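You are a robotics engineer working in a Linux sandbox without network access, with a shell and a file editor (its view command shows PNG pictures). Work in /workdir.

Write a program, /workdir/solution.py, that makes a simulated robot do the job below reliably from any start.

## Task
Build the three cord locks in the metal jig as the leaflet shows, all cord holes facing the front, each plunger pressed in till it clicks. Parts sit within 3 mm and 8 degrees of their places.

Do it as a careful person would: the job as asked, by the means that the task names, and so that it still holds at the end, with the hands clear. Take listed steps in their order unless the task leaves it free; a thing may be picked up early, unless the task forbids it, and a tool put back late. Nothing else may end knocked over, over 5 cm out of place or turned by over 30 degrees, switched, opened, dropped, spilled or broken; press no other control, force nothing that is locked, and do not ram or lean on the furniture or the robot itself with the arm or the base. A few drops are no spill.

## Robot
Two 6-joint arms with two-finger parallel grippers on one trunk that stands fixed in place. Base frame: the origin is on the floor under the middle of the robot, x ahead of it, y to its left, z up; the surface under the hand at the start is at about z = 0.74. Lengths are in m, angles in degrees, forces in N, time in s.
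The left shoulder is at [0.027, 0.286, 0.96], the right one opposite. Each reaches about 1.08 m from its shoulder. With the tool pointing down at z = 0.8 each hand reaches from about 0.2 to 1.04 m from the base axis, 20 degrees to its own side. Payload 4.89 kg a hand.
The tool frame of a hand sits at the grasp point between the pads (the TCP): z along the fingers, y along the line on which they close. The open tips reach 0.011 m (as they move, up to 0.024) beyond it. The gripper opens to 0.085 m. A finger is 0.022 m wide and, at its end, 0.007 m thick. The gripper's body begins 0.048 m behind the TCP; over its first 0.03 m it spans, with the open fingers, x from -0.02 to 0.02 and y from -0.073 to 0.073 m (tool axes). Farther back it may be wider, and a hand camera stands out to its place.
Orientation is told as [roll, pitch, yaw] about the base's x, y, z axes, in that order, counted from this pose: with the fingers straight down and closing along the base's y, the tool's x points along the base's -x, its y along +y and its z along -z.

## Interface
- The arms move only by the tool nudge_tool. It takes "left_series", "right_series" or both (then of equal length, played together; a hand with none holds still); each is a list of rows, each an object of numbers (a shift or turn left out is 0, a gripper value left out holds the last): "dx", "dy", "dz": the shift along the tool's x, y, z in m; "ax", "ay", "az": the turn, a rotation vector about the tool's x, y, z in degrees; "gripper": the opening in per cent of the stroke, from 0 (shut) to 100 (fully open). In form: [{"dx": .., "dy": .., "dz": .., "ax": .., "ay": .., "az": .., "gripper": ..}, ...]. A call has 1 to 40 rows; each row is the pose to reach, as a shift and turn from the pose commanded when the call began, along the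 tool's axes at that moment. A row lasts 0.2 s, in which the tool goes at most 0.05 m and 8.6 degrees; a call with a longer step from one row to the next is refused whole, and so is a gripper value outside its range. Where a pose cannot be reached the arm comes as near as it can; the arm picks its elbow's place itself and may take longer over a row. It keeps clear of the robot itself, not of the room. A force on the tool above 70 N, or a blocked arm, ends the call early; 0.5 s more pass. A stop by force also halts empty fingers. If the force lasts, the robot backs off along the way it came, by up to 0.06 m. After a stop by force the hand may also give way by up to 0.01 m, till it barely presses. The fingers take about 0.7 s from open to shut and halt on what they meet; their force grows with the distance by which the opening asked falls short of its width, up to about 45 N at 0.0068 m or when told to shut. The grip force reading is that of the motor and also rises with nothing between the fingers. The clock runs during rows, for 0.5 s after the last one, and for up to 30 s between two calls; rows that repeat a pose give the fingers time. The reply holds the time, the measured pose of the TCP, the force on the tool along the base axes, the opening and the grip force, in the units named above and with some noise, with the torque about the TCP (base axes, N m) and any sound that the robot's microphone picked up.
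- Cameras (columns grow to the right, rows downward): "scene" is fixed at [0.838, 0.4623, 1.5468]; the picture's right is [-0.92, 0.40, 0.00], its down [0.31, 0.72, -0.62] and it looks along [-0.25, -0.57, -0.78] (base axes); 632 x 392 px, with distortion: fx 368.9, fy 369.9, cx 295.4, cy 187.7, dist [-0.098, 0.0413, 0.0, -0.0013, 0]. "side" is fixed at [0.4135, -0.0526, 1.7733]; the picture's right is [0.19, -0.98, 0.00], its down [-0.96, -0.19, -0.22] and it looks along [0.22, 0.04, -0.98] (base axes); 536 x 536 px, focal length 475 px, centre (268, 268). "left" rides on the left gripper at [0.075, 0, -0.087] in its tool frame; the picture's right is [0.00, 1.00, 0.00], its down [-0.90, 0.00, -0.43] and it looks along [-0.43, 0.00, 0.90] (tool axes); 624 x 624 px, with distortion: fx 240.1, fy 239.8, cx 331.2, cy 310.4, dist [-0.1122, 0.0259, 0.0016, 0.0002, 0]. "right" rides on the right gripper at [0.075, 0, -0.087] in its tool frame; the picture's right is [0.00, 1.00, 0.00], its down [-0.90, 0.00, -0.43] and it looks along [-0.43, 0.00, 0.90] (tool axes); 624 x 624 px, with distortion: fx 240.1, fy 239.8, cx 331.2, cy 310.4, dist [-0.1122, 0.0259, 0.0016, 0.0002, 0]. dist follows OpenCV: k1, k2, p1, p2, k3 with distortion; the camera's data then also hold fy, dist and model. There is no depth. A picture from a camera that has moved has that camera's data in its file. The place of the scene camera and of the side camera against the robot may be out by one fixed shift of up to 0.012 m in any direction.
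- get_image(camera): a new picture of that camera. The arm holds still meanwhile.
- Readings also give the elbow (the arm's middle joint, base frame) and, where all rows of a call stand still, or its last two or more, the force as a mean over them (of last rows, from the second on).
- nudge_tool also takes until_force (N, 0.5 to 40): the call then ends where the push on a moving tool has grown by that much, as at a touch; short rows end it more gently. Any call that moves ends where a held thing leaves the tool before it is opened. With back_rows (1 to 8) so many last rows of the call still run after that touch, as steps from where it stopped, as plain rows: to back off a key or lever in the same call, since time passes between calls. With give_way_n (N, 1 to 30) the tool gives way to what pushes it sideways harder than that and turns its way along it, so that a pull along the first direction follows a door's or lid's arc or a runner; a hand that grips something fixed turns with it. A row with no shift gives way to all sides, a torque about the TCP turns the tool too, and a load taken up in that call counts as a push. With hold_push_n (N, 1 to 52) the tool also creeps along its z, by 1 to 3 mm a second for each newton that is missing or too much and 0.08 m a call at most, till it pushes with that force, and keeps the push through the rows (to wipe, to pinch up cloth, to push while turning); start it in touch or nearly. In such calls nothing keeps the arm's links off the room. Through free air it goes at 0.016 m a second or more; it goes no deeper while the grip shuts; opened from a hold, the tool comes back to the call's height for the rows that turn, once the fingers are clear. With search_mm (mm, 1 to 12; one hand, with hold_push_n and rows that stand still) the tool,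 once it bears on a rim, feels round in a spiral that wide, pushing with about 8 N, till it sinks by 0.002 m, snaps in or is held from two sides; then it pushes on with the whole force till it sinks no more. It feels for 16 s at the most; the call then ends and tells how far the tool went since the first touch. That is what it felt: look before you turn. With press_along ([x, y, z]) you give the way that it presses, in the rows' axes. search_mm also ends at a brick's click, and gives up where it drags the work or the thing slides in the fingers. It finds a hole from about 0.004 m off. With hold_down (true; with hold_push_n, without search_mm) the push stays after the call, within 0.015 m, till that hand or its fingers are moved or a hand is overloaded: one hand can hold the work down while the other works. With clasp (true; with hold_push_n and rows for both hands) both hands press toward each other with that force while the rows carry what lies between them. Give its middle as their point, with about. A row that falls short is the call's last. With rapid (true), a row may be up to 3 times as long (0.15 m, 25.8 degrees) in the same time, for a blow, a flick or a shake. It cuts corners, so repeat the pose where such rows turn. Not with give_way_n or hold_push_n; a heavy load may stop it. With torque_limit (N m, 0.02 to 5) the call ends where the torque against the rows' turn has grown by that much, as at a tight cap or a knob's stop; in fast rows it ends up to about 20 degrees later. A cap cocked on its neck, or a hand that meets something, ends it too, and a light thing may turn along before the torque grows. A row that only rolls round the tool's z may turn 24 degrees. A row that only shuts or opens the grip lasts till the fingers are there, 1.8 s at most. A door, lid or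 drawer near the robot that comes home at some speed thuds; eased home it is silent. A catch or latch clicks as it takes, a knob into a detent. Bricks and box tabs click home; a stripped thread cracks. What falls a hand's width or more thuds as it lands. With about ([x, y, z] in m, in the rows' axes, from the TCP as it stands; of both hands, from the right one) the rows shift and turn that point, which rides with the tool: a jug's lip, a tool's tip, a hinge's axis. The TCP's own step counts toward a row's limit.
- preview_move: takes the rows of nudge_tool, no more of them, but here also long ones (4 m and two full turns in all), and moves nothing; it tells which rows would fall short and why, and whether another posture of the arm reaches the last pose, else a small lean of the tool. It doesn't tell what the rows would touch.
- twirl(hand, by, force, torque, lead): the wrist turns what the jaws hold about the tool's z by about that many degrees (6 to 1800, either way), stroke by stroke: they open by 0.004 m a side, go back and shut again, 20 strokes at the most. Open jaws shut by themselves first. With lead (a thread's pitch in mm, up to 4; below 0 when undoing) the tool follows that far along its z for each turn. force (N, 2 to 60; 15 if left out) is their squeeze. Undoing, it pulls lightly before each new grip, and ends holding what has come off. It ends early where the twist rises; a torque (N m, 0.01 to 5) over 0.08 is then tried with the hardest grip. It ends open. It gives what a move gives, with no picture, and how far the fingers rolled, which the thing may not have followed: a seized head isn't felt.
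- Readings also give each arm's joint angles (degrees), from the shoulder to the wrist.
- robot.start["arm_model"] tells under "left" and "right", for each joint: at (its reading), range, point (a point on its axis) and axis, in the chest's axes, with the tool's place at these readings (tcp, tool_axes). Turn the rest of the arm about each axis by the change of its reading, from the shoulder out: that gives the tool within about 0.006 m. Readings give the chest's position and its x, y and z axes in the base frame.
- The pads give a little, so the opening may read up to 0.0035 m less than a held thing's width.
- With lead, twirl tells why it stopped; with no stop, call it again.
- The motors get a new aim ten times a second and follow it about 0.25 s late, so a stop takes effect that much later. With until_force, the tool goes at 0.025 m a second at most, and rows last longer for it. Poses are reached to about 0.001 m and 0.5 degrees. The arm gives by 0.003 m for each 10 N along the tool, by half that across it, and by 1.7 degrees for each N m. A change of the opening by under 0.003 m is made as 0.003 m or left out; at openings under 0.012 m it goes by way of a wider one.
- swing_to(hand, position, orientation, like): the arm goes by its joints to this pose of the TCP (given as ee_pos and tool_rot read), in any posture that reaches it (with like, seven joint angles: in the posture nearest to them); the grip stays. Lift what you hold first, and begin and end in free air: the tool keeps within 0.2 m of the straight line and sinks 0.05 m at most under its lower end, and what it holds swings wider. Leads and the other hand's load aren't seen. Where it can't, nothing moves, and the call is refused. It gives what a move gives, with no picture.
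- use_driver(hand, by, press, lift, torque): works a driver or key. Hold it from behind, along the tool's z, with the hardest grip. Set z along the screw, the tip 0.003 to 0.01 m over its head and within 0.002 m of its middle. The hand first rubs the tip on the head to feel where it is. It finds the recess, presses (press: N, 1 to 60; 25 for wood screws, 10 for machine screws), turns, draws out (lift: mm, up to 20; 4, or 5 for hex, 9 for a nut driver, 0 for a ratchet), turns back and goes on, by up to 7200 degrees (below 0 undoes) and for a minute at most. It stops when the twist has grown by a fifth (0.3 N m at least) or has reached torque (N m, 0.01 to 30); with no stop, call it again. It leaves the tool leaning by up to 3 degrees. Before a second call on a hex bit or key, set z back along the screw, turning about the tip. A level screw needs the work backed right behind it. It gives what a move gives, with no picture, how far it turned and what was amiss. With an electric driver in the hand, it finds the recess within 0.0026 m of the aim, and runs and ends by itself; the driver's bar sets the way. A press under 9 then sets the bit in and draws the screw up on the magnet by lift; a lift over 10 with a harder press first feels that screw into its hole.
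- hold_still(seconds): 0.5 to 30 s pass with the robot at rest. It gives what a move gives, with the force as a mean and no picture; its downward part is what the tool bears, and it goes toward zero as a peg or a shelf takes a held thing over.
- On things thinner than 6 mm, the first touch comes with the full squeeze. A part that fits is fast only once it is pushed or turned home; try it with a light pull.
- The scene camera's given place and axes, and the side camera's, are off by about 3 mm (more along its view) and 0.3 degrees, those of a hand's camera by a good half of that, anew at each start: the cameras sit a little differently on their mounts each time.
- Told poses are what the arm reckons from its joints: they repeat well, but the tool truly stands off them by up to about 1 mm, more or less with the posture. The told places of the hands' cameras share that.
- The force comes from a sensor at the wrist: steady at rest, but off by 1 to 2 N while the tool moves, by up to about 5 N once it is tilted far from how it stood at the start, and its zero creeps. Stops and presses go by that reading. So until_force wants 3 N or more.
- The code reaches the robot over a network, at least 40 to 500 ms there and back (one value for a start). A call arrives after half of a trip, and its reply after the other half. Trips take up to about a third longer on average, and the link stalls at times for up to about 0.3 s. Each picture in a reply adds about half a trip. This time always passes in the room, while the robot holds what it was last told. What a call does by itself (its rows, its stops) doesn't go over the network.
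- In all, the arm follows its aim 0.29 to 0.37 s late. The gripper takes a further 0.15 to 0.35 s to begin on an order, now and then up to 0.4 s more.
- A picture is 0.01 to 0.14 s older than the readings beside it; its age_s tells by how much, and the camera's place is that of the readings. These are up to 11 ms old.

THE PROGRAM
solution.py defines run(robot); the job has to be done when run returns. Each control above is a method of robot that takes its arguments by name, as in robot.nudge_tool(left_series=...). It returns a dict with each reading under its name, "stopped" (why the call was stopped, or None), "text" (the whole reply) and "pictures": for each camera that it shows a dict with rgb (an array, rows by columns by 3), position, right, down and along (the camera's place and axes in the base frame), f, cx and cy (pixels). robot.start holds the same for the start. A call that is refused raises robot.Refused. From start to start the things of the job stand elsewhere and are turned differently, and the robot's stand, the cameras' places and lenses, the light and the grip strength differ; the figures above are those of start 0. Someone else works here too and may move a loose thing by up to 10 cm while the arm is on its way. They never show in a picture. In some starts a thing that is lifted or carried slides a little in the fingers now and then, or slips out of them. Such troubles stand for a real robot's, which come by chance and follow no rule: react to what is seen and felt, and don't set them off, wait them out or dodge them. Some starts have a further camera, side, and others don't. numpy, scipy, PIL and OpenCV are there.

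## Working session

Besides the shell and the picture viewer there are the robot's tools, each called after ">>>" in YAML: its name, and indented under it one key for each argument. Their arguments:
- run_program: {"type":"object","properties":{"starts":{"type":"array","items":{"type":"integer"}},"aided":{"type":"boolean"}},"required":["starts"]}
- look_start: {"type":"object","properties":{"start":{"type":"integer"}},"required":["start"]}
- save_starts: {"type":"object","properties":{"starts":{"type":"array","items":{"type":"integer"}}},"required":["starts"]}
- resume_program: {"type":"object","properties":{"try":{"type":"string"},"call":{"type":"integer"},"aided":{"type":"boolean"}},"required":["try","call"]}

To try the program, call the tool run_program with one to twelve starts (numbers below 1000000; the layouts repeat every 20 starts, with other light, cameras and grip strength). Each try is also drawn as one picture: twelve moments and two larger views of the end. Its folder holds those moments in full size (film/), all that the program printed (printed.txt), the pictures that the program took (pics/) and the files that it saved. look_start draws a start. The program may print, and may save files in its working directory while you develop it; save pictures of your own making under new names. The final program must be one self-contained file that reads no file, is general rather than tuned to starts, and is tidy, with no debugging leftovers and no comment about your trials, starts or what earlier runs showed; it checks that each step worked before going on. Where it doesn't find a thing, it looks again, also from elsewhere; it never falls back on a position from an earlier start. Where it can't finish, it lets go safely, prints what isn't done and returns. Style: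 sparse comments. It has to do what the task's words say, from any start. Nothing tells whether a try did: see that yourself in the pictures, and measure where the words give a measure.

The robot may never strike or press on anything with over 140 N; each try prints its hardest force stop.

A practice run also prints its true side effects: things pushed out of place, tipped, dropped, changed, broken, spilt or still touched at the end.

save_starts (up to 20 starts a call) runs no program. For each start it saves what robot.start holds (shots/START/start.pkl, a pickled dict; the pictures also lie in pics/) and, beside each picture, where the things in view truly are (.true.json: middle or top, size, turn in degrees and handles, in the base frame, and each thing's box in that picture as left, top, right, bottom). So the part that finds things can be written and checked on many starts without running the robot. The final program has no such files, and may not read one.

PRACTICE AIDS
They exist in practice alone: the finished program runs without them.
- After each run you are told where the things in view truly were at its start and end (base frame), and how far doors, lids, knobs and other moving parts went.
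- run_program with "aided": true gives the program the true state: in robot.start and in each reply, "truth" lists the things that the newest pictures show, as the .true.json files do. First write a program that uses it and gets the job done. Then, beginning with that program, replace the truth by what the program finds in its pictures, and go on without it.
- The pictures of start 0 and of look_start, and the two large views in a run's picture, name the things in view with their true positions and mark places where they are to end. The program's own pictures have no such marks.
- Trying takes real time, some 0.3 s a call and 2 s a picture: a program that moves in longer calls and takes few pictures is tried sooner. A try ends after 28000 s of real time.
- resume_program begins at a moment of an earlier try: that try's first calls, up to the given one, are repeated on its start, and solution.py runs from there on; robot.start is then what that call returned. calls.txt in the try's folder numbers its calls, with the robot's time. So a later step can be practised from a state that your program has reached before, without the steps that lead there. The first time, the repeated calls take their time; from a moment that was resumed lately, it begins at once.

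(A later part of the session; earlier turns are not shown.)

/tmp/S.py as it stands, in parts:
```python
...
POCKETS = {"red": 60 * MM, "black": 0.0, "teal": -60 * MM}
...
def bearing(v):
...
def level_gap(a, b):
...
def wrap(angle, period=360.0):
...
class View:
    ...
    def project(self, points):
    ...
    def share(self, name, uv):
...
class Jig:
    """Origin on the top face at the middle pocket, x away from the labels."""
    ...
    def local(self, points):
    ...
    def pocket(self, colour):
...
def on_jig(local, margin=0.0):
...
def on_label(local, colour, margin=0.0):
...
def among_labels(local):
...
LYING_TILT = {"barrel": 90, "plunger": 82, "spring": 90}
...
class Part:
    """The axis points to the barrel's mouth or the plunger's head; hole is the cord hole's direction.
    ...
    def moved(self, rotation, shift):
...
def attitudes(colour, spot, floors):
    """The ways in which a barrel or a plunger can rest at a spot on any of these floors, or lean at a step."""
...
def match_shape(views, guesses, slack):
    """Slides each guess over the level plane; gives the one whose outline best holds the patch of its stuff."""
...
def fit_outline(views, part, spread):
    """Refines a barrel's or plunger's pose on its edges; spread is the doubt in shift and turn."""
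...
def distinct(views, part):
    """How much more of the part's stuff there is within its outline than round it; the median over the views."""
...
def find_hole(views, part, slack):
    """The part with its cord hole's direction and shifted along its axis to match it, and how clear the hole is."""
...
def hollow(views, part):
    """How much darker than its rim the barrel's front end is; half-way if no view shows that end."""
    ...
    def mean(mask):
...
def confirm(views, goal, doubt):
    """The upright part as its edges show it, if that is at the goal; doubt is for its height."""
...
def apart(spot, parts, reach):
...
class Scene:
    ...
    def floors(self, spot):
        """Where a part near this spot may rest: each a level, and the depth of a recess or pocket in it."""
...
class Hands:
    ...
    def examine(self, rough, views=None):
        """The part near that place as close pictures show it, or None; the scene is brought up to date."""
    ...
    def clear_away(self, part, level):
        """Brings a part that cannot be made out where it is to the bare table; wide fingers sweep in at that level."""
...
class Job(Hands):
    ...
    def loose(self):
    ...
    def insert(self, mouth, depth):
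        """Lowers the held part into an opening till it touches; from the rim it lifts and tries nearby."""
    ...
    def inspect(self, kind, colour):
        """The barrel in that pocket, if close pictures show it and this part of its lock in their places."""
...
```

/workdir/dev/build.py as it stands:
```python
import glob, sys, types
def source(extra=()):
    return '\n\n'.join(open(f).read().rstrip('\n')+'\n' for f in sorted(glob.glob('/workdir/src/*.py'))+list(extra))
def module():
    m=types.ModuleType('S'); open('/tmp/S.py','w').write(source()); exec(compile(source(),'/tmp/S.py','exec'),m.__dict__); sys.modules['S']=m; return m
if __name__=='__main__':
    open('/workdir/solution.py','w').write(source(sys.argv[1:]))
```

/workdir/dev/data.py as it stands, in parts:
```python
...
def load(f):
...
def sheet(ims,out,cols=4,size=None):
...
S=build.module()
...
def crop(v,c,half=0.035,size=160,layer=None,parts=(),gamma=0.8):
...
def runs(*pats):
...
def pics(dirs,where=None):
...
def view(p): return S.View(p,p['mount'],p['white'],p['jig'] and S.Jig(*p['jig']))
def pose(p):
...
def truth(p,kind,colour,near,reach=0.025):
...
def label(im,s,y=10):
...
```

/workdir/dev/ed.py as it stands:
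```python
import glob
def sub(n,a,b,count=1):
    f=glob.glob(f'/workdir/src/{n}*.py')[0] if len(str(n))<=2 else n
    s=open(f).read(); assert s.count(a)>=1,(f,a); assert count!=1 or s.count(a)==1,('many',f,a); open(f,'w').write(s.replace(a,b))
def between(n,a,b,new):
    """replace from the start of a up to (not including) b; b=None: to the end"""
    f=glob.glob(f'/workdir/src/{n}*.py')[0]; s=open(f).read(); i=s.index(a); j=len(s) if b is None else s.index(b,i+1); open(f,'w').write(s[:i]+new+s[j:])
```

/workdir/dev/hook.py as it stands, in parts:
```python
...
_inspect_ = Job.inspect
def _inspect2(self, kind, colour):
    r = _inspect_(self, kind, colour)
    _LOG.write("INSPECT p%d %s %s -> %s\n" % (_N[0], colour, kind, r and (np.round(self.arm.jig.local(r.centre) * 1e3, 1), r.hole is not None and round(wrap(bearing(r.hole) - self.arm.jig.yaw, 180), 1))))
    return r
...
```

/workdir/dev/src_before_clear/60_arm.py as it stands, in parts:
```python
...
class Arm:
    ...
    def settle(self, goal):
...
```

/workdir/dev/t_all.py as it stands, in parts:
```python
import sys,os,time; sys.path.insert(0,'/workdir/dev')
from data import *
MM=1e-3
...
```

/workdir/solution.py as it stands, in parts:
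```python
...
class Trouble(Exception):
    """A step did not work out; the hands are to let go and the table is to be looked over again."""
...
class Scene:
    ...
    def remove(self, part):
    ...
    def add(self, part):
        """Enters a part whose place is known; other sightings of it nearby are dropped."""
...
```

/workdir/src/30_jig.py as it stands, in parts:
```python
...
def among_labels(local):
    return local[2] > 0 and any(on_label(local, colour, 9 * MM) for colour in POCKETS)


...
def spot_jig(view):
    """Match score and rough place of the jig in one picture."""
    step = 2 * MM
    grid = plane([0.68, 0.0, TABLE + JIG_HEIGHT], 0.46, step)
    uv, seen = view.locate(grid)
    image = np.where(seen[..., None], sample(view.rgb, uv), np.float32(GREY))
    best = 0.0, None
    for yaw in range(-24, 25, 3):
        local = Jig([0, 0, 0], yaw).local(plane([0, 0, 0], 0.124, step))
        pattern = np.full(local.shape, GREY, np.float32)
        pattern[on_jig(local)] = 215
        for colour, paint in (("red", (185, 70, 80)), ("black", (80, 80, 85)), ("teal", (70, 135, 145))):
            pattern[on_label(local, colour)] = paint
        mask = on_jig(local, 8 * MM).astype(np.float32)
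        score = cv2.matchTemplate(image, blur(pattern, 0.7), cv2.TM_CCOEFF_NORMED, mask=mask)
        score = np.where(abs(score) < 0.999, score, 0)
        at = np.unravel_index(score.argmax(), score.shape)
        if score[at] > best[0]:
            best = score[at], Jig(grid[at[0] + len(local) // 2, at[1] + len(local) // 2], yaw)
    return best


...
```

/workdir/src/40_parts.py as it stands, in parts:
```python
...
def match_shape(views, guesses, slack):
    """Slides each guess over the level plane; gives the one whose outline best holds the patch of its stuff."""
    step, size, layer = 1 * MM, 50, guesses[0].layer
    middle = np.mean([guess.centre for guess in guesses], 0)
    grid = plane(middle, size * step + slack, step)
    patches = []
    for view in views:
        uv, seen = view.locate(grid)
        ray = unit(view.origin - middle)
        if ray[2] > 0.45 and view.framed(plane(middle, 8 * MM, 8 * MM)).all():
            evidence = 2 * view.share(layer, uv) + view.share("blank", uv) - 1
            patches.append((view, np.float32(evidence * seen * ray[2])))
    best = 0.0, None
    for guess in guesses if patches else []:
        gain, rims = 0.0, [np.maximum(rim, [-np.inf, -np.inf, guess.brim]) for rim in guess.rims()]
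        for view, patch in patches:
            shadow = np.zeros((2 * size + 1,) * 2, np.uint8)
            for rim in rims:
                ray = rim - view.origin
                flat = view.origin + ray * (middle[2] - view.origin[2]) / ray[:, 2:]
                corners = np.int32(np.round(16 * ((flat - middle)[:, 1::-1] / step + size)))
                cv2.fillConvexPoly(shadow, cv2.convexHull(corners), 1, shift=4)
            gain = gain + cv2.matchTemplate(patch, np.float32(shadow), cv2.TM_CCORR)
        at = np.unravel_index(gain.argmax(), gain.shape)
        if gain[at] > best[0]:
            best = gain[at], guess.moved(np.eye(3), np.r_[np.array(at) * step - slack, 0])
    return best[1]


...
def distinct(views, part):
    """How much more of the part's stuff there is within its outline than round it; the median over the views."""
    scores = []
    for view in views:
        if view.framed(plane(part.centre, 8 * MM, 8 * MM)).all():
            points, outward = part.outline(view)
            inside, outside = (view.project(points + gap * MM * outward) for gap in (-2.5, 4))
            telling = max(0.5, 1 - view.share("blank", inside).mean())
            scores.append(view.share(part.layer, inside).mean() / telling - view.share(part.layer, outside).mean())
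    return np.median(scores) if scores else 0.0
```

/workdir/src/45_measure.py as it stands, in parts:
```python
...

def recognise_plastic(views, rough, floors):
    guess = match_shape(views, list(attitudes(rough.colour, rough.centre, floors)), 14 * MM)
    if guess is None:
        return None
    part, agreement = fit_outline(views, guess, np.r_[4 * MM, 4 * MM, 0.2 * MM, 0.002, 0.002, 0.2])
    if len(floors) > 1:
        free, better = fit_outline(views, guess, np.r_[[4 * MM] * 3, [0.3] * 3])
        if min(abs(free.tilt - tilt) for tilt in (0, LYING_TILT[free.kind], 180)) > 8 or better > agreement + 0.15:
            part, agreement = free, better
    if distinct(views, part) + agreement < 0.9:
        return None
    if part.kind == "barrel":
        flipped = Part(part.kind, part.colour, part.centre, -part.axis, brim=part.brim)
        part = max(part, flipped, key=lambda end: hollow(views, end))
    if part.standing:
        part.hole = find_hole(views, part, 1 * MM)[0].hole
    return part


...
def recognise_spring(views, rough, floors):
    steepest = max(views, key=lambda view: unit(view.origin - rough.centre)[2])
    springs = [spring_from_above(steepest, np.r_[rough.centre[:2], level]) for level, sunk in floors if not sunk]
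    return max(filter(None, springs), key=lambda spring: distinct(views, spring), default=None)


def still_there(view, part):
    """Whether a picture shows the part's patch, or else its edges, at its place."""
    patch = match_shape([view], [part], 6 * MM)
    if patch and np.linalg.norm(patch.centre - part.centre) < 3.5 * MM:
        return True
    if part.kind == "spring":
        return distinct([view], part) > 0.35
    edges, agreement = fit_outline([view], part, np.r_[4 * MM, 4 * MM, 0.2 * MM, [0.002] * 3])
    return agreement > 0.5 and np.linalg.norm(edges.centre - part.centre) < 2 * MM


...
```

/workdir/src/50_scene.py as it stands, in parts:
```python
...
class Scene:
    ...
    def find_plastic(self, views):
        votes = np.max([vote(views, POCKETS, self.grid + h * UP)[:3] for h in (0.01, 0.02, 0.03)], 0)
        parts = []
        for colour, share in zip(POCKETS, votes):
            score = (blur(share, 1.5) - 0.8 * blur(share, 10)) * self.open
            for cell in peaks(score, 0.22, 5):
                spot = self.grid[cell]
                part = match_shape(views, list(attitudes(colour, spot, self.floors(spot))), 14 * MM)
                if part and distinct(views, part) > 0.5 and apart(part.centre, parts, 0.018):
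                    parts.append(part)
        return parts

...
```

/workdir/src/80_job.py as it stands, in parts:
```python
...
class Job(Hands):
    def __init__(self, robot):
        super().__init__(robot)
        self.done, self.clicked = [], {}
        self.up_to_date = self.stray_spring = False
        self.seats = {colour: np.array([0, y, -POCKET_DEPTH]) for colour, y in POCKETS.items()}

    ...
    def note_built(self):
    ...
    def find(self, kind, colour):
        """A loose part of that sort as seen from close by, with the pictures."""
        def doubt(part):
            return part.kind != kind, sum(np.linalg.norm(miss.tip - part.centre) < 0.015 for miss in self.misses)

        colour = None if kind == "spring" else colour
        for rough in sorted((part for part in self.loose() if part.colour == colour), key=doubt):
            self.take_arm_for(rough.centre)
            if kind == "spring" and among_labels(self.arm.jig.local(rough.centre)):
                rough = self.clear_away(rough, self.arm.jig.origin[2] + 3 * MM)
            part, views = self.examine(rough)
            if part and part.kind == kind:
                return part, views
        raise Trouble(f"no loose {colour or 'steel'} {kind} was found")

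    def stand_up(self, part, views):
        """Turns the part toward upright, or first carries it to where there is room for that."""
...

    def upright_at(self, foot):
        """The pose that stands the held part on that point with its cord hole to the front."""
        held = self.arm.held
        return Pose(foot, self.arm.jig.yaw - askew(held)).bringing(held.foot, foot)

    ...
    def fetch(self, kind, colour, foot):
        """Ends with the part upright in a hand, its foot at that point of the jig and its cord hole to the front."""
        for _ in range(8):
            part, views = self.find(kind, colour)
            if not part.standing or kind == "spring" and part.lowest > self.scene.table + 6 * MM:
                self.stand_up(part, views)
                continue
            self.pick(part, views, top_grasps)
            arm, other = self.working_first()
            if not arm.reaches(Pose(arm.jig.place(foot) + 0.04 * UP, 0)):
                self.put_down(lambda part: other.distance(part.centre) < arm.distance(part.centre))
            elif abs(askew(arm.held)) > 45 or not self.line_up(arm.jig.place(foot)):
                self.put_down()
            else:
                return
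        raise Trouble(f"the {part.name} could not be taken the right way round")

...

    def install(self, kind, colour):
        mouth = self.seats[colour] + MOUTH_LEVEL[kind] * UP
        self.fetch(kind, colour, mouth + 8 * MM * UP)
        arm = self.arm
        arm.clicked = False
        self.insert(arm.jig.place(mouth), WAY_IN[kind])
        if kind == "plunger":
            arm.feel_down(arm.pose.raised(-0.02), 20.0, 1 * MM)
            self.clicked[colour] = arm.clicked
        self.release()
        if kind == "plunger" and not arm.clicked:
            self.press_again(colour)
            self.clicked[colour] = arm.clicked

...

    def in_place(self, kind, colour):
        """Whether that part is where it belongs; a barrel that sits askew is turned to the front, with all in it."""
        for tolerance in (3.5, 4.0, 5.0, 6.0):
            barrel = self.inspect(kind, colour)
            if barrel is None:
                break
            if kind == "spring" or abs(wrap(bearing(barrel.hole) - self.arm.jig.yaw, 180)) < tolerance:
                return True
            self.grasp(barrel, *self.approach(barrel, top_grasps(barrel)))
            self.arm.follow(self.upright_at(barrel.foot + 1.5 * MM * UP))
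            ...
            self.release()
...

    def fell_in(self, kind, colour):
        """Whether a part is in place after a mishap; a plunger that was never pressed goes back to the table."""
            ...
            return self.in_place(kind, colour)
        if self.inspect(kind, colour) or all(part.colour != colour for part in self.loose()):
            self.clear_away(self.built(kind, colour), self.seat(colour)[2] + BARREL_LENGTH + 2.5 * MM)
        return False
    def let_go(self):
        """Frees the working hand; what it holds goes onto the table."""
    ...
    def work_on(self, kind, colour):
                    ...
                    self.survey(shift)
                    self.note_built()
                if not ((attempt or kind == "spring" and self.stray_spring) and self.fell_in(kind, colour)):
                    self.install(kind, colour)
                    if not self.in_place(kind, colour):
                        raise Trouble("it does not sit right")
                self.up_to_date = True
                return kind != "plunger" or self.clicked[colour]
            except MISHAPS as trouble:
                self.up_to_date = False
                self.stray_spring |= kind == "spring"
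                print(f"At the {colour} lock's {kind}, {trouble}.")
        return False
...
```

View /workdir/v/show.png

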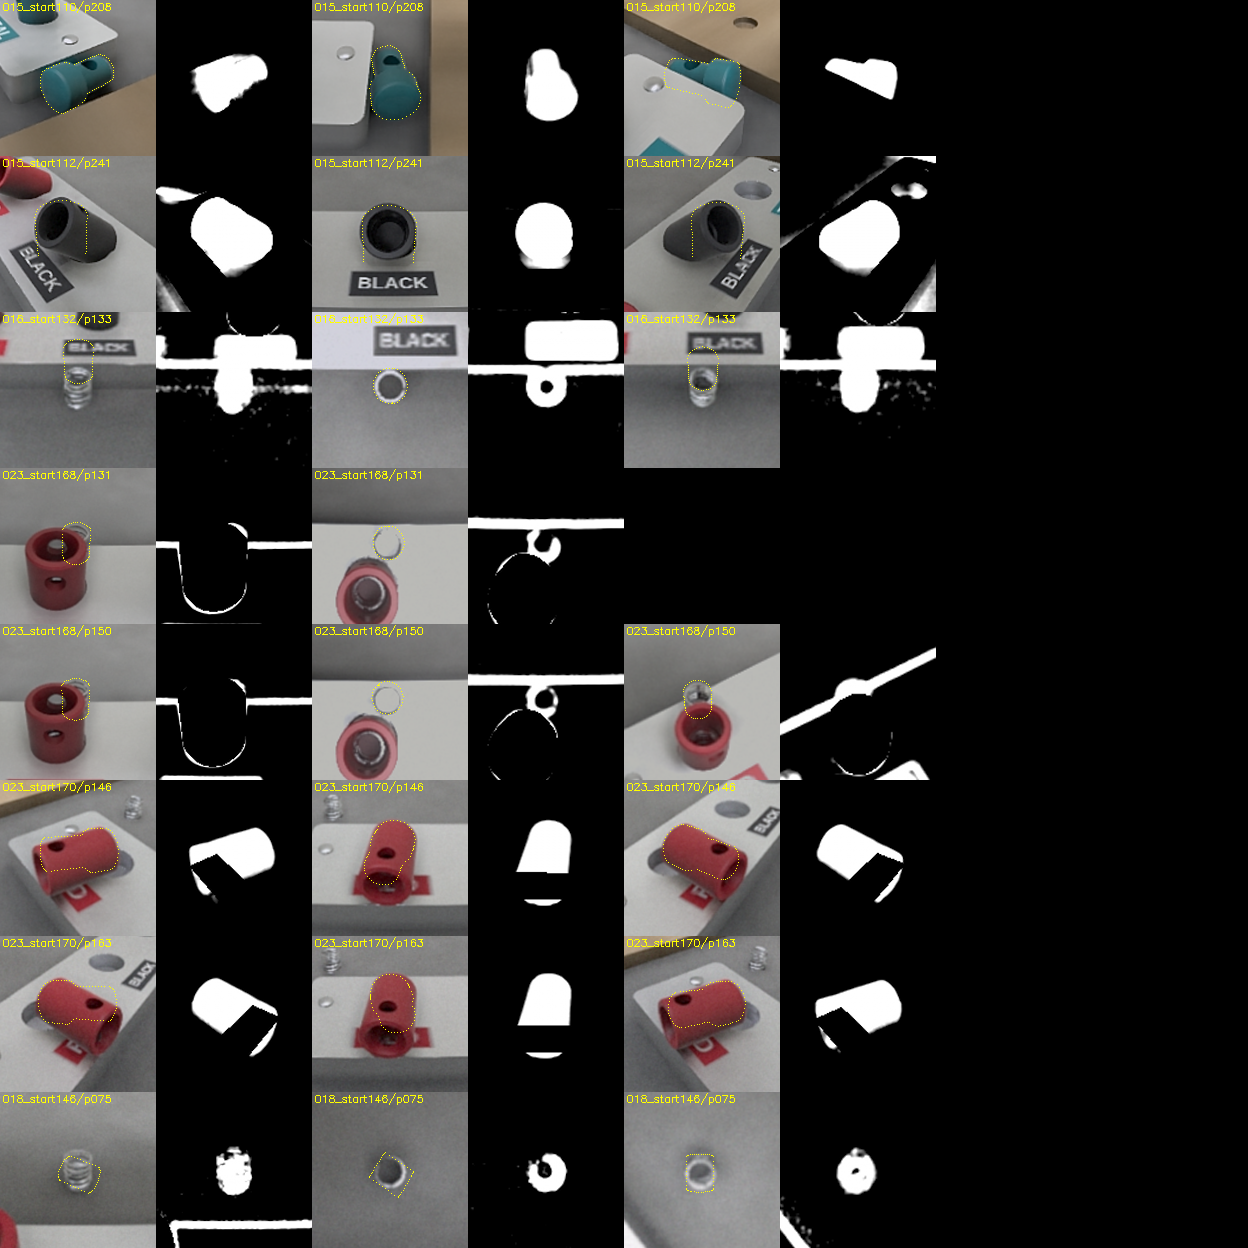

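```bash
cd /workdir && export OMP_NUM_THREADS=1 OPENBLAS_NUM_THREADS=1; cat > /tmp/e3.py <<'E'
import sys; sys.path.insert(0,'/workdir/dev')
from ed import *
sub(40,'''    """Slides each guess over the level plane; gives the one whose outline best holds the patch of its stuff."""''',
'''    """Slides each guess over the level plane; gives those whose outlines hold the patch of their stuff, best first."""''')
sub(40,'''    best = 0.0, None
    for guess in guesses if patches else []:''','''    matches = []
    for guess in guesses if patches else []:''')
sub(40,'''        if gain[at] > best[0]:
            best = gain[at], guess.moved(np.eye(3), np.r_[np.array(at) * step - slack, 0])
    return best[1]
''','''        matches.append((gain[at], guess.moved(np.eye(3), np.r_[np.array(at) * step - slack, 0])))
    matches.sort(key=lambda match: -match[0])
    return [guess for gain, guess in matches if gain > 0.85 * matches[0][0]]
''')
between(45,'def recognise_plastic','    if distinct(views, part) + agreement','''def settle(views, guess, uneven):
    """The guess as its edges show it, and their agreement; on uneven ground it may lean in any way."""
    part, agreement = fit_outline(views, guess, np.r_[4 * MM, 4 * MM, 0.2 * MM, 0.002, 0.002, 0.2])
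    if uneven:
        free, better = fit_outline(views, guess, np.r_[[4 * MM] * 3, [0.3] * 3])
        if min(abs(free.tilt - tilt) for tilt in (0, LYING_TILT[free.kind], 180)) > 8 or better > agreement + 0.15:
            return (free, better) if better > agreement else (part, agreement)
    return part, agreement


def recognise_plastic(views, rough, floors):
    guesses = {}
    for guess in match_shape(views, list(attitudes(rough.colour, rough.centre, floors)), 14 * MM):
        guesses.setdefault((guess.kind, round(guess.tilt), guess.brim > 0), guess)
    fits = [settle(views, guess, len(floors) > 1) for guess in list(guesses.values())[:5]]
    if not fits:
        return None
    part, agreement = max(fits, key=lambda fit: fit[1] + 0.1 * (fit is fits[0]))
''')
sub(45,'''    patch = match_shape([view], [part], 6 * MM)
    if patch and np.linalg.norm(patch.centre - part.centre) < 3.5 * MM:
        return True''','''    if any(level_gap(patch.centre, part.centre) < 3.5 * MM for patch in match_shape([view], [part], 6 * MM)):
        return True''')
sub(45,'''    return max(filter(None, springs), key=lambda spring: distinct(views, spring), default=None)''',
'''    places = [(spring, steepest.jig.local(spring.centre)) for spring in springs if spring]
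    springs = [spring for spring, local in places if on_jig(local) == (local[2] > 4 * MM)]
    return max(springs, key=lambda spring: distinct(views, spring), default=None)''')
sub(50,'''                part = match_shape(views, list(attitudes(colour, spot, self.floors(spot))), 14 * MM)
                if part and distinct(views, part) > 0.5 and apart(part.centre, parts, 0.018):
                    parts.append(part)''','''                for part in match_shape(views, list(attitudes(colour, spot, self.floors(spot))), 14 * MM)[:1]:
                    if distinct(views, part) > 0.5 and apart(part.centre, parts, 0.018):
                        parts.append(part)''')
sub(40,'''            inside, outside = (view.project(points + gap * MM * outward) for gap in (-2.5, 4))
            telling = max(0.5, 1 - view.share("blank", inside).mean())
            scores.append(view.share(part.layer, inside).mean() / telling - view.share(part.layer, outside).mean())''',
'''            inside, outside = (view.project(points + gap * outward) for gap in (-part.radius / 4, 4 * MM))
            telling = 1 - view.share("blank", inside).mean()
            if telling > 0.4:
                scores.append(view.share(part.layer, inside).mean() / telling - view.share(part.layer, outside).mean())''')
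E
python /tmp/e3.py; timeout 570 python dev/t_all.py new near empty spring 2>&1 | tail -50
```

```text
015_start110/p208 3 teal plunger ([-8, -114, -7], 82) MISS 
015_start111/p154 2 spring ([-20, -5, 5], 90) WRONG spring [-0.7 -4.6  1.5] tilt 0 
015_start111/p173 2 spring ([-20, -7, 6], 90) WRONG spring [ 0.2 -3.9  0.6] tilt 0 
015_start111/p219 2 spring ([-20, -5, 5], 90) WRONG spring [-0.2 -5.9  1.5] tilt 0 
015_start111/p239 2 spring ([-20, -7, 6], 90) WRONG spring [ 0.6 -4.7  0.6] tilt 0 
016_start131/p118 2 spring ([-32, -18, 5], 90) WRONG spring [8.6 6.9 0.1] tilt 90 
016_start131/p135 2 spring ([-33, -19, 5], 90) WRONG spring [7.8 6.2 1.7] tilt 0 
016_start131/p155 3 spring ([-33, -19, 5], 90) WRONG spring [9.  7.6 0.7] tilt 90 
016_start131/p174 2 spring ([-33, -19, 5], 90) WRONG spring [9.  7.7 0.7] tilt 90 
016_start131/p192 2 spring ([-32, -18, 5], 90) WRONG spring [8.6 6.4 0.1] tilt 90 
016_start131/p213 2 spring ([-33, -19, 5], 90) WRONG spring [9.4 7.2 1.7] tilt 0 
016_start131/p236 2 spring ([-33, -19, 5], 90) WRONG spring [9.  7.3 0.7] tilt 90 
023_start168/p170 2 spring ([15, 51, 6], 0) WRONG spring [ 3.8  3.4 -0.7] tilt 90 
023_start168/p189 2 spring ([15, 51, 6], 0) MISS 
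023_start168/p208 2 spring ([15, 51, 6], 0) WRONG spring [ 3.9  3.1 -0.7] tilt 90 
023_start168/p227 2 spring ([15, 51, 6], 0) MISS 
023_start168/p252 2 spring ([15, 51, 6], 0) WRONG spring [ 4.7  0.  -0.7] tilt 90 
023_start168/p256 3 spring ([15, 51, 6], 0) WRONG spring [2.1 1.6 0.3] tilt 0 
023_start168/p278 2 spring ([15, 51, 6], 0) WRONG spring [ 4.3  3.  -0.7] tilt 90 
== near 65 / 84 base 44 extra plastic [] extra springs 0 74s
010_start48/p034 3 black barrel None GHOST black barrel [506. 220. 756.] 
017_start141/p121 2 spring None GHOST spring [623.  41. 762.] (new)
023_start170/p169 3 red plunger None GHOST red plunger [ 651. -235.  749.] 
== empty 139 / 142 base 136 extra plastic [] extra springs 0 10s
018_start146/p075 3 spring ([63, 35, -9], 0) WRONG spring [-1.6 -0.4 -0.8] tilt 90 
== spring 259 / 260 base 262 extra plastic [] extra springs 0 64s
```

```bash
cd /workdir && export OMP_NUM_THREADS=1 OPENBLAS_NUM_THREADS=1; cat > /tmp/e4.py <<'E'
import sys; sys.path.insert(0,'/workdir/dev')
from ed import *
sub(80,'''            if kind == "spring" and among_labels(self.arm.jig.local(rough.centre)):
                rough = self.clear_away(rough, self.arm.jig.origin[2] + 3 * MM)
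''','''            local = self.arm.jig.local(rough.centre)
            if kind == "spring" and local[2] > 0 and on_jig(local, 3 * MM):
                # Steel hardly shows against steel, and lettering looks like coils.
                seen = None if among_labels(local) else self.examine(rough)[0]
                rough = self.clear_away(seen or rough, self.arm.jig.origin[2] + 3 * MM)
''')
sub(30,'''    return local[2] > 0 and any(on_label(local, colour, 9 * MM) for colour in POCKETS)''','''    return any(on_label(local, colour, 9 * MM) for colour in POCKETS)''')
sub(80,'''        if self.inspect(kind, colour) or all(part.colour != colour for part in self.loose()):
''','''        lost = all(part.colour != colour for part in self.loose())
        if self.inspect(kind, colour) or lost and not self.inspect("spring", colour):
''')
E
python /tmp/e4.py; (python dev/t_all.py new black snear > dev/res/new.txt 2>&1 &) ; sleep 575; cat dev/res/new.txt
```

```text
012_start88/p032 3 black barrel ([-71, 161, -4], 90) MISS 
== black 224 / 225 base 220 extra plastic [] extra springs 0 245s
```

```bash
cd /workdir && sleep 575; cat dev/res/new.txt
```

```text
012_start88/p032 3 black barrel ([-71, 161, -4], 90) MISS 
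== black 224 / 225 base 220 extra plastic [] extra springs 0 245s
016_start120/p147  MISS black plunger[-1, -8, 28]/91 
```

```bash
cd /workdir; ps aux | grep t_all | grep -v grep; cat dev/res/new.txt; grep -n "Steel hardly" -B4 -A8 src/80_job.py
```

```text
012_start88/p032 3 black barrel ([-71, 161, -4], 90) MISS 
== black 224 / 225 base 220 extra plastic [] extra springs 0 245s
016_start120/p147  MISS black plunger[-1, -8, 28]/91 
018_start145/p156  MISS teal plunger[0, -65, 29]/33 
023_start166/p161  MISS black plunger[4, -17, 15]/0 
023_start167/p206  MISS black plunger[0, -9, 36]/0 
023_start168/p099  MISS spring[16, 53, 7]/0 
023_start168/p172  MISS spring[16, 53, 7]/0 
023_start168/p229  MISS spring[16, 53, 7]/0 
023_start168/p259  MISS spring[16, 53, 7]/0 
023_start168/p359  MISS spring[15, 51, 6]/0 
023_start168/p393  MISS spring[15, 51, 6]/0 
023_start168/p404  MISS spring[16, 53, 7]/0 
023_start168/p427  MISS spring[15, 51, 6]/0 
== snear 135 / 147 base 0 extra plastic [] extra springs 198 1803s
47-        for rough in sorted((part for part in self.loose() if part.colour == colour), key=doubt):
48-            self.take_arm_for(rough.centre)
49-            local = self.arm.jig.local(rough.centre)
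50-            if kind == "spring" and local[2] > 0 and on_jig(local, 3 * MM):
51:                # Steel hardly shows against steel, and lettering looks like coils.
52-                seen = None if among_labels(local) else self.examine(rough)[0]
53-                rough = self.clear_away(seen or rough, self.arm.jig.origin[2] + 3 * MM)
54-            part, views = self.examine(rough)
55-            if part and part.kind == kind:
56-                return part, views
57-        raise Trouble(f"no loose {colour or 'steel'} {kind} was found")
58-
59-    def stand_up(self, part, views):
```

```bash
cd /workdir && export OMP_NUM_THREADS=1 OPENBLAS_NUM_THREADS=1; cat > dev/t_twist.py <<'E'
import sys; sys.path.insert(0,'/workdir/dev')
from data import *
for d in runs(*sys.argv[1:]):
    last={}
    for f in sorted(glob.glob(d+'/p*.pkl')):
        p=pickle.load(open(f,'rb'))
        if not p['jig']: continue
        J=S.Jig(*p['jig'])
        for t in p['truth'] or []:
            if 'cord lock barrel' in t['name']:
                l=J.local(np.array(t['centre'])); c=t['name'].split()[0]
                if abs(l[0])<0.003 and abs(l[1]-S.POCKETS[c])<0.003 and t['tilt']<5 and l[2]<0.008:
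                    if c in last and abs(S.wrap(t['yaw']-last[c],180))>2.5 and abs(S.wrap(t['yaw']-90-J.yaw,180))>3: print(f[14:],c,last[c],'->',t['yaw'],p['where'][:4],p['step'])
                    last[c]=t['yaw']
E
python dev/t_twist.py '01[1-9]*' '02*' 2>&1 | tail -40
```

```text
011_start70/p089.pkl black -90.0 -> -94.0 ['vantage', 'in_place', 'work_on', 'build'] ('plunger', 'black')
016_start120/p155.pkl black -90.0 -> -85.0 ['vantage', 'examine', 'g', 'find'] ('plunger', 'black')
017_start142/p279.pkl red 90.0 -> 106.0 ['vantage', 'in_place', 'work_on', 'build'] ('plunger', 'red')
017_start143/p254.pkl black 90.0 -> 94.0 ['vantage', 'in_place', 'work_on', 'build'] ('plunger', 'black')
018_start144/p158.pkl black 90.0 -> 80.0 ['vantage', 'inspect', '_inspect2', 'in_place'] ('plunger', 'black')
018_start145/p142.pkl black 90.0 -> 113.0 ['vantage', 'inspect', '_inspect2', 'in_place'] ('plunger', 'black')
018_start146/p160.pkl black 90.0 -> 74.0 ['vantage', 'inspect', '_inspect2', 'in_place'] ('plunger', 'black')
018_start147/p145.pkl black -89.0 -> -73.0 ['vantage', 'inspect', '_inspect2', 'in_place'] ('plunger', 'black')
018_start147/p147.pkl black -73.0 -> -87.0 ['vantage', 'inspect', '_inspect2', 'in_place'] ('plunger', 'black')
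020_start154/p103.pkl teal -90.0 -> -87.0 ['vantage', 'inspect', '_inspect2', 'in_place'] ('plunger', 'teal')
023_start165/p105.pkl red 90.0 -> 95.0 ['vantage', 'examine', 'g', 'find'] ('spring', 'teal')
023_start166/p175.pkl black 86.0 -> 82.0 ['survey', 'work_on', 'build', 'run'] ('plunger', 'black')
023_start166/p189.pkl black 82.0 -> 73.0 ['survey', 'work_on', 'build', 'run'] ('plunger', 'black')
023_start167/p130.pkl teal -90.0 -> -96.0 ['survey', 'work_on', 'build', 'run'] ('spring', 'teal')
```

```bash
cd /workdir && export OMP_NUM_THREADS=1 OPENBLAS_NUM_THREADS=1; cat > dev/t_hover.py <<'E'
import sys; sys.path.insert(0,'/workdir/dev')
from data import *
MM=1e-3; R=[]; ims=[]
for p in pics(runs(*sys.argv[1:]),lambda p:'line_up' in p['where'] and p['held'] and p['held'][0]=='plunger'):
    v=view(p); c=p['held'][1]; J=v.jig; t=truth(p,'barrel',c,J.pocket(c)+16*MM*S.UP)
    if not t: continue
    goal=S.Part('barrel',c,J.pocket(c)+16.5*MM*S.UP,brim=J.pocket(c)[2]+13*MM)
    b=S.confirm([v],goal,0.05*MM)
    if b is None: print(p['file'],'unconfirmed'); continue
    b,cl=S.find_hole([v],b,1*MM); e=S.wrap(S.bearing(b.hole)-t['yaw']-90,180)
    R.append((e,cl,*((b.centre-t['centre'])*1e3)[:2]))
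    if abs(e)>3 or cl<1 or abs(S.wrap(t['yaw']-90,180))>3: print(p['file'],c,'true',t['yaw'],'err %.1f clarity %.2f'%(e,cl))
    if len(ims)<12 and len(R)%9==0: ims.append(crop(v,goal.centre+0.02*S.UP,0.04,200,parts=[b]))
R=np.array(R); print(len(R),R.mean(0),R.std(0),R.min(0),R.max(0)); sheet(ims,'v/show.png',6)
E
python dev/t_hover.py '01[4-9]*' '02*' 2>&1 | tail -40
```

```text
021_start159/p165 teal true 90.0 err -7.6 clarity 0.09
021_start159/p166 teal true 90.0 err 6.8 clarity 0.14
022_start158/p116 red true 90.0 err -0.4 clarity 0.17
022_start158/p149 black true -91.0 err 0.4 clarity 0.15
022_start158/p174 teal true 90.0 err -0.4 clarity 0.11
022_start158/p175 teal true 90.0 err 0.6 clarity 0.04
022_start160/p197 red true 91.0 err 1.3 clarity 0.14
022_start160/p230 black true -90.0 err 1.0 clarity 0.51
022_start160/p285 teal true 91.0 err -22.3 clarity 0.19
022_start160/p286 teal true 91.0 err 0.8 clarity 0.44
022_start161/p071 red true 91.0 err 1.1 clarity 0.07
022_start161/p122 unconfirmed
022_start161/p206 teal true -90.0 err -0.5 clarity 0.23
022_start161/p207 teal true -90.0 err 0.4 clarity 0.47
022_start162/p187 red true 90.0 err 0.8 clarity 0.13
022_start162/p188 red true 90.0 err 0.9 clarity 0.19
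022_start162/p221 black true -89.0 err -0.9 clarity 0.62
022_start162/p246 teal true -90.0 err -58.0 clarity 0.05
022_start163/p112 red true 90.0 err 1.8 clarity 0.28
022_start163/p145 black true 90.0 err 1.3 clarity 0.25
022_start163/p170 teal true 89.0 err -9.6 clarity 0.08
022_start164/p072 red true 91.0 err -0.0 clarity 0.23
022_start164/p105 unconfirmed
022_start164/p130 teal true -88.0 err 0.4 clarity 0.18
022_start164/p131 teal true -88.0 err 0.9 clarity 0.21
023_start165/p166 red true 95.0 err 4.9 clarity 0.06
023_start165/p193 unconfirmed
023_start165/p200 teal true -91.0 err 1.5 clarity 0.17
023_start166/p140 red true 89.0 err 16.9 clarity 0.07
023_start166/p273 teal true 89.0 err -0.2 clarity 0.24
023_start167/p193 red true -90.0 err 0.1 clarity 0.11
023_start167/p239 unconfirmed
023_start167/p246 teal true -95.0 err 0.1 clarity 0.13
023_start168/p455 black true 90.0 err -0.5 clarity 0.17
023_start169/p149 red true -91.0 err 1.1 clarity 0.18
023_start169/p156 black true 90.0 err 1.7 clarity 0.38
023_start169/p157 unconfirmed
023_start170/p279 black true -88.0 err 0.4 clarity 0.58
023_start170/p286 teal true -89.0 err 1.3 clarity 0.07
149 [-0.07  0.21 -0.24 -0.02] [17.08  0.15  1.23  0.7 ] [-59.     0.    -4.32  -2.15] [76.    0.84  1.99  1.26]
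```

View /workdir/v/show.png

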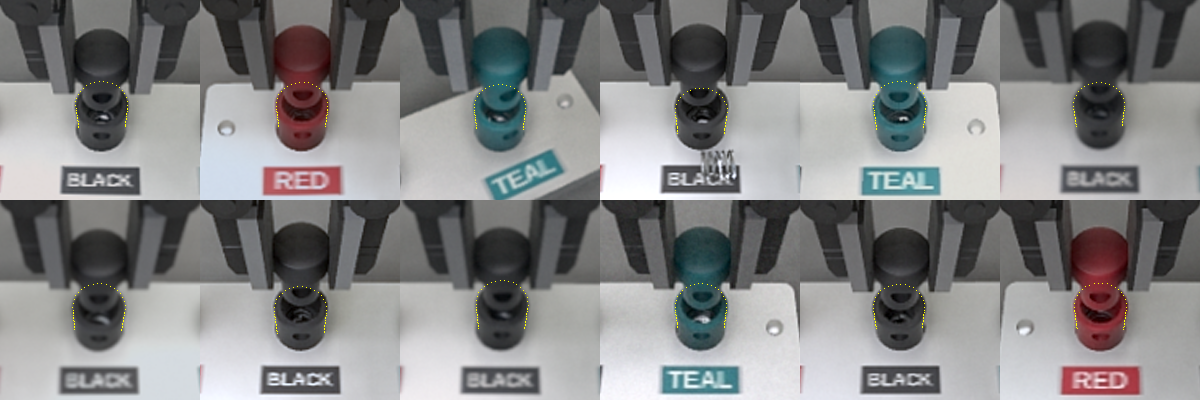

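```bash
cd /workdir && export OMP_NUM_THREADS=1 OPENBLAS_NUM_THREADS=1; cat > dev/t_withspring.py <<'E'
import sys; sys.path.insert(0,'/workdir/dev')
from data import *
MM=1e-3; R=[]
for d in runs(*sys.argv[1:]):
  g=[]
  for p in pics([d],lambda p:'in_place' in p['where'] and p['step'] and p['step'][0]=='spring'):
    g=g[-1:]+[p]
    if len(g)<2 or g[0]['lean']<15 or abs(g[1]['lean'])>21 or int(g[1]['file'][-3:])-int(g[0]['file'][-3:])!=1: continue
    vs=[view(q) for q in g]; J=vs[0].jig
    c=min(S.POCKETS,key=lambda c:abs(J.local(g[0]['tip'])[1]-S.POCKETS[c])); t=truth(p,'barrel',c,J.pocket(c)+16*MM*S.UP)
    if not t: continue
    b=S.confirm(vs,S.Part('barrel',c,J.pocket(c)+16.5*MM*S.UP,brim=J.pocket(c)[2]+13*MM),3*MM)
    if b is None: print(p['file'],'unconfirmed'); continue
    h=S.hollow(vs,b); b,cl=S.find_hole(vs[:1],b,1*MM); e=S.wrap(S.bearing(b.hole)-t['yaw']-90,180); R.append((h,cl,e))
    if h<0.3 or cl<1.6 or abs(e)>2.5: print(p['file'],c,np.round(R[-1],2))
R=np.array(R); print(len(R),R.mean(0),R.std(0),R.min(0),R.max(0))
E
python dev/t_withspring.py '01[6-9]*' '02*' 2>&1 | tail -30
```

```text
016_start120/p084 black [ 0.44  2.86 -3.24]
016_start121/p137 black [ 0.48  2.45 -6.52]
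016_start123/p163 black [ 0.47  5.45 -4.03]
016_start127/p155 red [0.62 2.57 2.81]
016_start127/p175 black [0.47 4.51 2.94]
016_start131/p114 black [ 0.4   2.47 -3.29]
016_start132/p149 black [ 0.41  1.73 -6.59]
016_start132/p182 teal [0.48 2.34 2.66]
018_start146/p086 black [0.41 1.46 3.09]
018_start146/p117 teal [ 0.5   3.93 -5.15]
021_start158/p075 black [0.45 3.94 3.01]
021_start159/p077 black [0.47 1.38 1.63]
022_start162/p178 teal [0.5  4.16 2.89]
022_start163/p069 red [ 0.57  3.65 -5.2 ]
022_start163/p075 black [ 0.47  5.64 -3.11]
023_start167/p093 red [ 0.51  2.39 -3.51]
023_start169/p096 black [ 0.5   3.98 -4.41]
023_start169/p110 teal [ 0.54  4.64 -3.39]
215 [0.51 5.04 0.02] [0.05 1.42 1.44] [ 0.34  1.38 -6.59] [0.63 8.   3.09]
```

```bash
cd /workdir && export OMP_NUM_THREADS=1 OPENBLAS_NUM_THREADS=1; cat > /tmp/t.py <<'E'
import sys; sys.path.insert(0,'/workdir/dev')
from data import *
MM=1e-3; ims=[]
for k in '016_start121/p137 016_start123/p163 016_start132/p149 018_start146/p117 022_start163/p069 023_start169/p096 023_start167/p093 016_start127/p175'.split():
    d,n=k.split('/p'); g=[load('runs/%s/p%03d.pkl'%(d,int(n)+j)) for j in(-1,0)]; vs=[view(q) for q in g]; J=vs[0].jig
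    c=min(S.POCKETS,key=lambda c:abs(J.local(g[0]['tip'])[1]-S.POCKETS[c])); t=truth(g[1],'barrel',c,J.pocket(c)+16*MM*S.UP)
    b=S.confirm(vs,S.Part('barrel',c,J.pocket(c)+16.5*MM*S.UP,brim=J.pocket(c)[2]+13*MM),3*MM)
    f=S.fit_rim; S.fit_rim=lambda v,p:p.hole; b0,_=S.find_hole(vs[:1],b,1*MM); S.fit_rim=f; b1,cl=S.find_hole(vs[:1],b,1*MM)
    print(k,[round(S.wrap(S.bearing(x.hole)-t['yaw']-90,180),1) for x in(b0,b1)],np.round((b1.centre-t['centre'])*1e3,1))
    ims.append(label(crop(vs[0],b.centre+0.009*S.UP,0.018,300,gamma=0.6),k))
sheet(ims,'v/show.png',4)
E
python /tmp/t.py 2>&1 | tail
```

```text
016_start121/p137 [np.float64(-12.0), np.float64(-6.5)] [-1.2 -1.1  0.7]
016_start123/p163 [np.float64(-2.0), np.float64(-4.0)] [-1.3  0.1  0.9]
016_start132/p149 [np.float64(-8.0), np.float64(-6.6)] [-0.5 -0.3  1. ]
018_start146/p117 [np.float64(-3.0), np.float64(-5.2)] [-0.2 -0.5 -1.1]
022_start163/p069 [np.float64(-2.0), np.float64(-5.2)] [ 0.  -0.6  1.7]
023_start169/p096 [np.float64(-8.0), np.float64(-4.4)] [ 0.9  1.  -0.2]
023_start167/p093 [np.float64(-8.0), np.float64(-3.5)] [-0.3  0.4  1.5]
016_start127/p175 [np.float64(2.0), np.float64(2.9)] [-1.2 -0.1  1.2]
```

View /workdir/v/show.png

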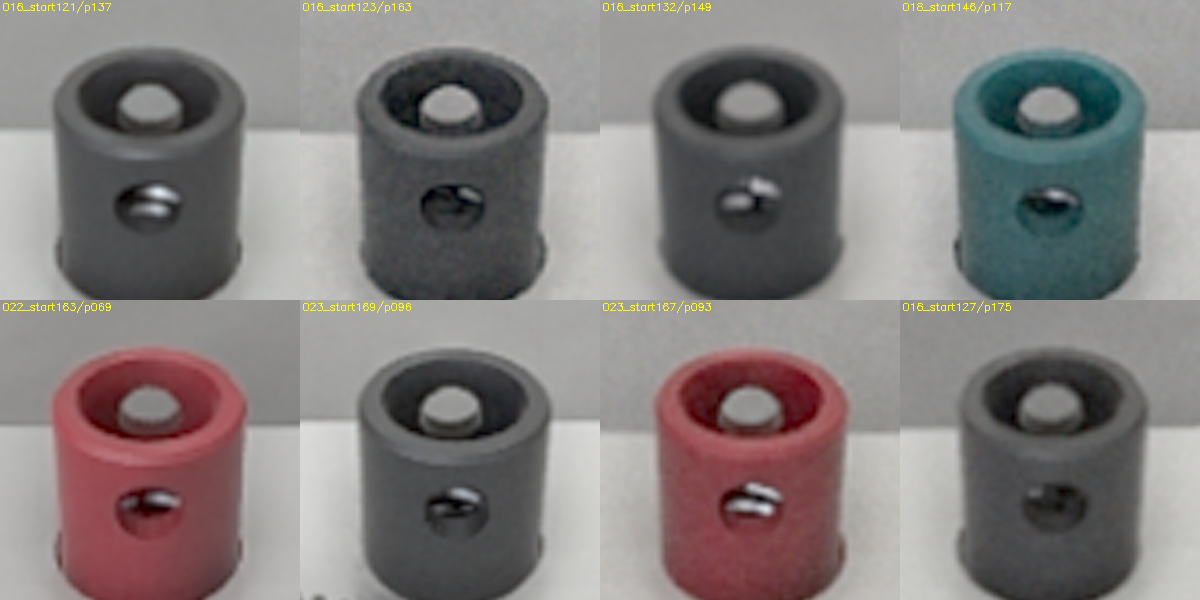

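```bash
cd /workdir && export OMP_NUM_THREADS=1 OPENBLAS_NUM_THREADS=1; sed -i 's/h=S.hollow(vs,b); b,cl=S.find_hole(vs\[:1\],b,1\*MM); e=S.wrap(S.bearing(b.hole)/h=S.hollow(vs,b); D=b.spokes(np.arange(0.0,180)); sc=np.max([(lambda m:m[0]\/np.sqrt(m[1]+10))(S.hole_match(vs[0],b.moved(np.eye(3),s*MM*S.UP),D,True)) for s in (-1,-.5,0,.5,1)],0); cl=sc.max(); e=S.wrap(S.bearing(D[sc.argmax()])/; s/cl<1.6/cl<0.8/' dev/t_withspring.py; python dev/t_withspring.py '01[6-9]*' '02*' 2>&1 | tail -30
```

```text
021_start158/p069 red [ 0.5   3.98 -3.  ]
021_start158/p075 black [ 0.45  5.01 -5.  ]
021_start158/p081 teal [ 0.51  4.26 -3.  ]
022_start158/p069 red [ 0.55  4.14 -3.  ]
022_start158/p075 black [ 0.45  4.97 -4.  ]
022_start158/p081 teal [ 0.51  4.32 -4.  ]
022_start160/p062 red [0.55 3.7  3.  ]
022_start160/p131 black [0.54 4.9  3.  ]
022_start160/p141 black [0.5  4.63 5.  ]
022_start162/p106 red [0.52 3.6  3.  ]
022_start162/p113 red [0.48 3.45 3.  ]
022_start163/p069 red [0.57 3.08 3.  ]
022_start163/p075 black [0.47 4.57 4.  ]
022_start163/p081 teal [0.55 3.48 4.  ]
022_start164/p057 black [0.47 4.81 5.  ]
023_start165/p073 black [ 0.47  3.74 -4.  ]
023_start166/p071 red [0.44 3.94 3.  ]
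023_start166/p109 teal [0.46 3.47 3.  ]
023_start167/p113 black [ 0.53  5.66 -3.  ]
023_start167/p160 teal [0.55 3.35 4.  ]
023_start167/p170 teal [0.52 3.32 3.  ]
023_start168/p085 red [0.55 3.79 4.  ]
023_start168/p092 red [0.54 3.85 3.  ]
023_start168/p094 black [0.48 5.02 3.  ]
023_start168/p185 teal [0.51 3.91 3.  ]
023_start168/p272 teal [0.53 3.79 3.  ]
023_start169/p089 black [ 0.54  5.42 -3.  ]
023_start169/p096 black [ 0.5   5.08 -3.  ]
023_start170/p256 teal [0.51 3.2  4.  ]
215 [0.51 3.87 0.55] [0.05 0.69 1.86] [ 0.34  2.35 -5.  ] [0.63 5.98 5.  ]
```

```bash
cd /workdir && export OMP_NUM_THREADS=1 OPENBLAS_NUM_THREADS=1; cat > /tmp/e5.py <<'E'
import sys; sys.path.insert(0,'/workdir/dev')
from ed import *
sub(80,'''        self.up_to_date = self.stray_spring = False
''','''        self.up_to_date = False
        self.fumbled = set()  # the kinds of part with which something went wrong at the jig
''')
sub(80,'''    def upright_at(self, foot):''','''    def find_standing(self, kind, colour):
        """Like find; but a part that lies, or stands in an awkward place, is first stood on the table."""
        for _ in range(6):
            part, views = self.find(kind, colour)
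            if part.standing and part.lowest < self.scene.table + (6 if kind == "spring" else 14) * MM:
                return part, views
            self.stand_up(part, views)
        raise Trouble(f"the {part.name} could not be stood up")

    def upright_at(self, foot):''')
sub(80,'''        for _ in range(8):
            part, views = self.find(kind, colour)
            if not part.standing or kind == "spring" and part.lowest > self.scene.table + 6 * MM:
                self.stand_up(part, views)
                continue
            self.pick''','''        for _ in range(5):
            part, views = self.find_standing(kind, colour)
            self.pick''')
sub(80,'''    def install(self, kind, colour):
''','''    def install(self, kind, colour):
        if kind == "plunger" and self.fumbled:
            # The barrel may have been nudged round, which cannot be put right once the plunger is in.
            self.find_standing(kind, colour)
            self.in_place("barrel", colour, 5.5)
''')
sub(80,'''    def in_place(self, kind, colour):''','''    def in_place(self, kind, colour, tolerance=3.5):''')
sub(80,'''        for tolerance in (3.5, 4.0, 5.0, 6.0):''','''        for limit in tolerance + np.array([0.0, 0.5, 1.5, 2.5]):''')
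sub(80,'''self.arm.jig.yaw, 180)) < tolerance:''','''self.arm.jig.yaw, 180)) < limit:''')
sub(80,'''                if not ((attempt or kind == "spring" and self.stray_spring) and self.fell_in(kind, colour)):''',
'''                if not ((attempt or kind == "spring" and kind in self.fumbled) and self.fell_in(kind, colour)):''')
sub(80,'''                self.stray_spring |= kind == "spring"
''','''                if on_jig(self.arm.jig.local(self.arm.pose.tip), 0.07):
                    self.fumbled.add(kind)
''')
sub(80,'''                self.note_built()

    def withdraw''','''                self.note_built()
        if "plunger" in self.fumbled:
            self.let_go()
            for step in [step for step in self.done if step[0] == "plunger"]:
                self.done.remove(step)
                if self.in_place(*step):
                    self.done.append(step)

    def withdraw''')
E
python /tmp/e5.py; sed -i 's/^def _inspect2(self, kind, colour):/def _inspect2(self, kind, colour):/' dev/hook.py; python dev/build.py dev/hook.py dev/fault.py; awk 'length>120' src/*.py; python -m pyflakes solution.py 2>&1 | head; sed -n 1,75p src/80_job.py
```

```text
python3.13: No module named pyflakes
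# ---------------------------------------------------------------- the job

BARREL_LENGTH = 33 * MM
MIDDLE_LEVEL = {"barrel": 16.5 * MM, "spring": 11 * MM, "plunger": 33 * MM}
MOUTH_LEVEL = {"barrel": POCKET_DEPTH, "spring": BARREL_LENGTH, "plunger": BARREL_LENGTH}
SHOWS_FROM = {"barrel": 13 * MM, "spring": BARREL_LENGTH, "plunger": 42 * MM}
WAY_IN = {"barrel": POCKET_DEPTH, "spring": 7 * MM, "plunger": 15 * MM}
STEPS = [(kind, colour) for kind in ("barrel", "spring", "plunger") for colour in POCKETS]
SURVEY_SHIFTS = [0.0, 0.0, 0.0, 0.04, -0.04, 0.0, 0.07, -0.07]


class Job(Hands):
    def __init__(self, robot):
        super().__init__(robot)
        self.done, self.clicked = [], {}
        self.up_to_date = False
        self.fumbled = set()  # the kinds of part with which something went wrong at the jig
        self.seats = {colour: np.array([0, y, -POCKET_DEPTH]) for colour, y in POCKETS.items()}

    def seat(self, colour):
        """The middle of that barrel's foot in its pocket."""
        return self.arm.jig.place(self.seats[colour])

    def built(self, kind, colour):
        seat = self.seat(colour)
        return Part(kind, colour, seat + MIDDLE_LEVEL[kind] * UP, brim=seat[2] + SHOWS_FROM[kind])

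    def loose(self):
        built = [self.built(*step) for step in self.done]
        return [part for part in self.scene.parts if apart(part.centre, built, 0.012)]

    def note_built(self):
        built = [self.built(*step) for step in self.done]
        self.scene.parts = self.loose() + built
        for arm in self.arms:
            arm.jig.built = [part.moved(np.eye(3), arm.jig.origin - self.arm.jig.origin) for part in built]

    def take_arm_for(self, spot, stay=False):
        if not (stay and self.arm.reaches(Pose(spot + 0.08 * UP, 0))):
            self.use(min(self.working_first(), key=lambda arm: max(arm.distance(spot), EASY_REACH)))

    def find(self, kind, colour):
        """A loose part of that sort as seen from close by, with the pictures."""
        def doubt(part):
            return part.kind != kind, sum(np.linalg.norm(miss.tip - part.centre) < 0.015 for miss in self.misses)

        colour = None if kind == "spring" else colour
        for rough in sorted((part for part in self.loose() if part.colour == colour), key=doubt):
            self.take_arm_for(rough.centre)
            local = self.arm.jig.local(rough.centre)
            if kind == "spring" and local[2] > 0 and on_jig(local, 3 * MM):
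                # Steel hardly shows against steel, and lettering looks like coils.
                seen = None if among_labels(local) else self.examine(rough)[0]
                rough = self.clear_away(seen or rough, self.arm.jig.origin[2] + 3 * MM)
            part, views = self.examine(rough)
            if part and part.kind == kind:
                return part, views
        raise Trouble(f"no loose {colour or 'steel'} {kind} was found")

    def stand_up(self, part, views):
        """Turns the part toward upright, or first carries it to where there is room for that."""
        if self.choose(part, turning_grasps(part), 4 * MM):
            self.pick(part, views, turning_grasps, 2 * MM)
            self.put_down()
        else:
            self.pick(part, views, top_grasps)
            self.put_down(lambda part: part.standing or self.choose(part, turning_grasps(part), 10 * MM))

    def find_standing(self, kind, colour):
        """Like find; but a part that lies, or stands in an awkward place, is first stood on the table."""
        for _ in range(6):
            part, views = self.find(kind, colour)
            if part.standing and part.lowest < self.scene.table + (6 if kind == "spring" else 14) * MM:
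                return part, views
            self.stand_up(part, views)
```

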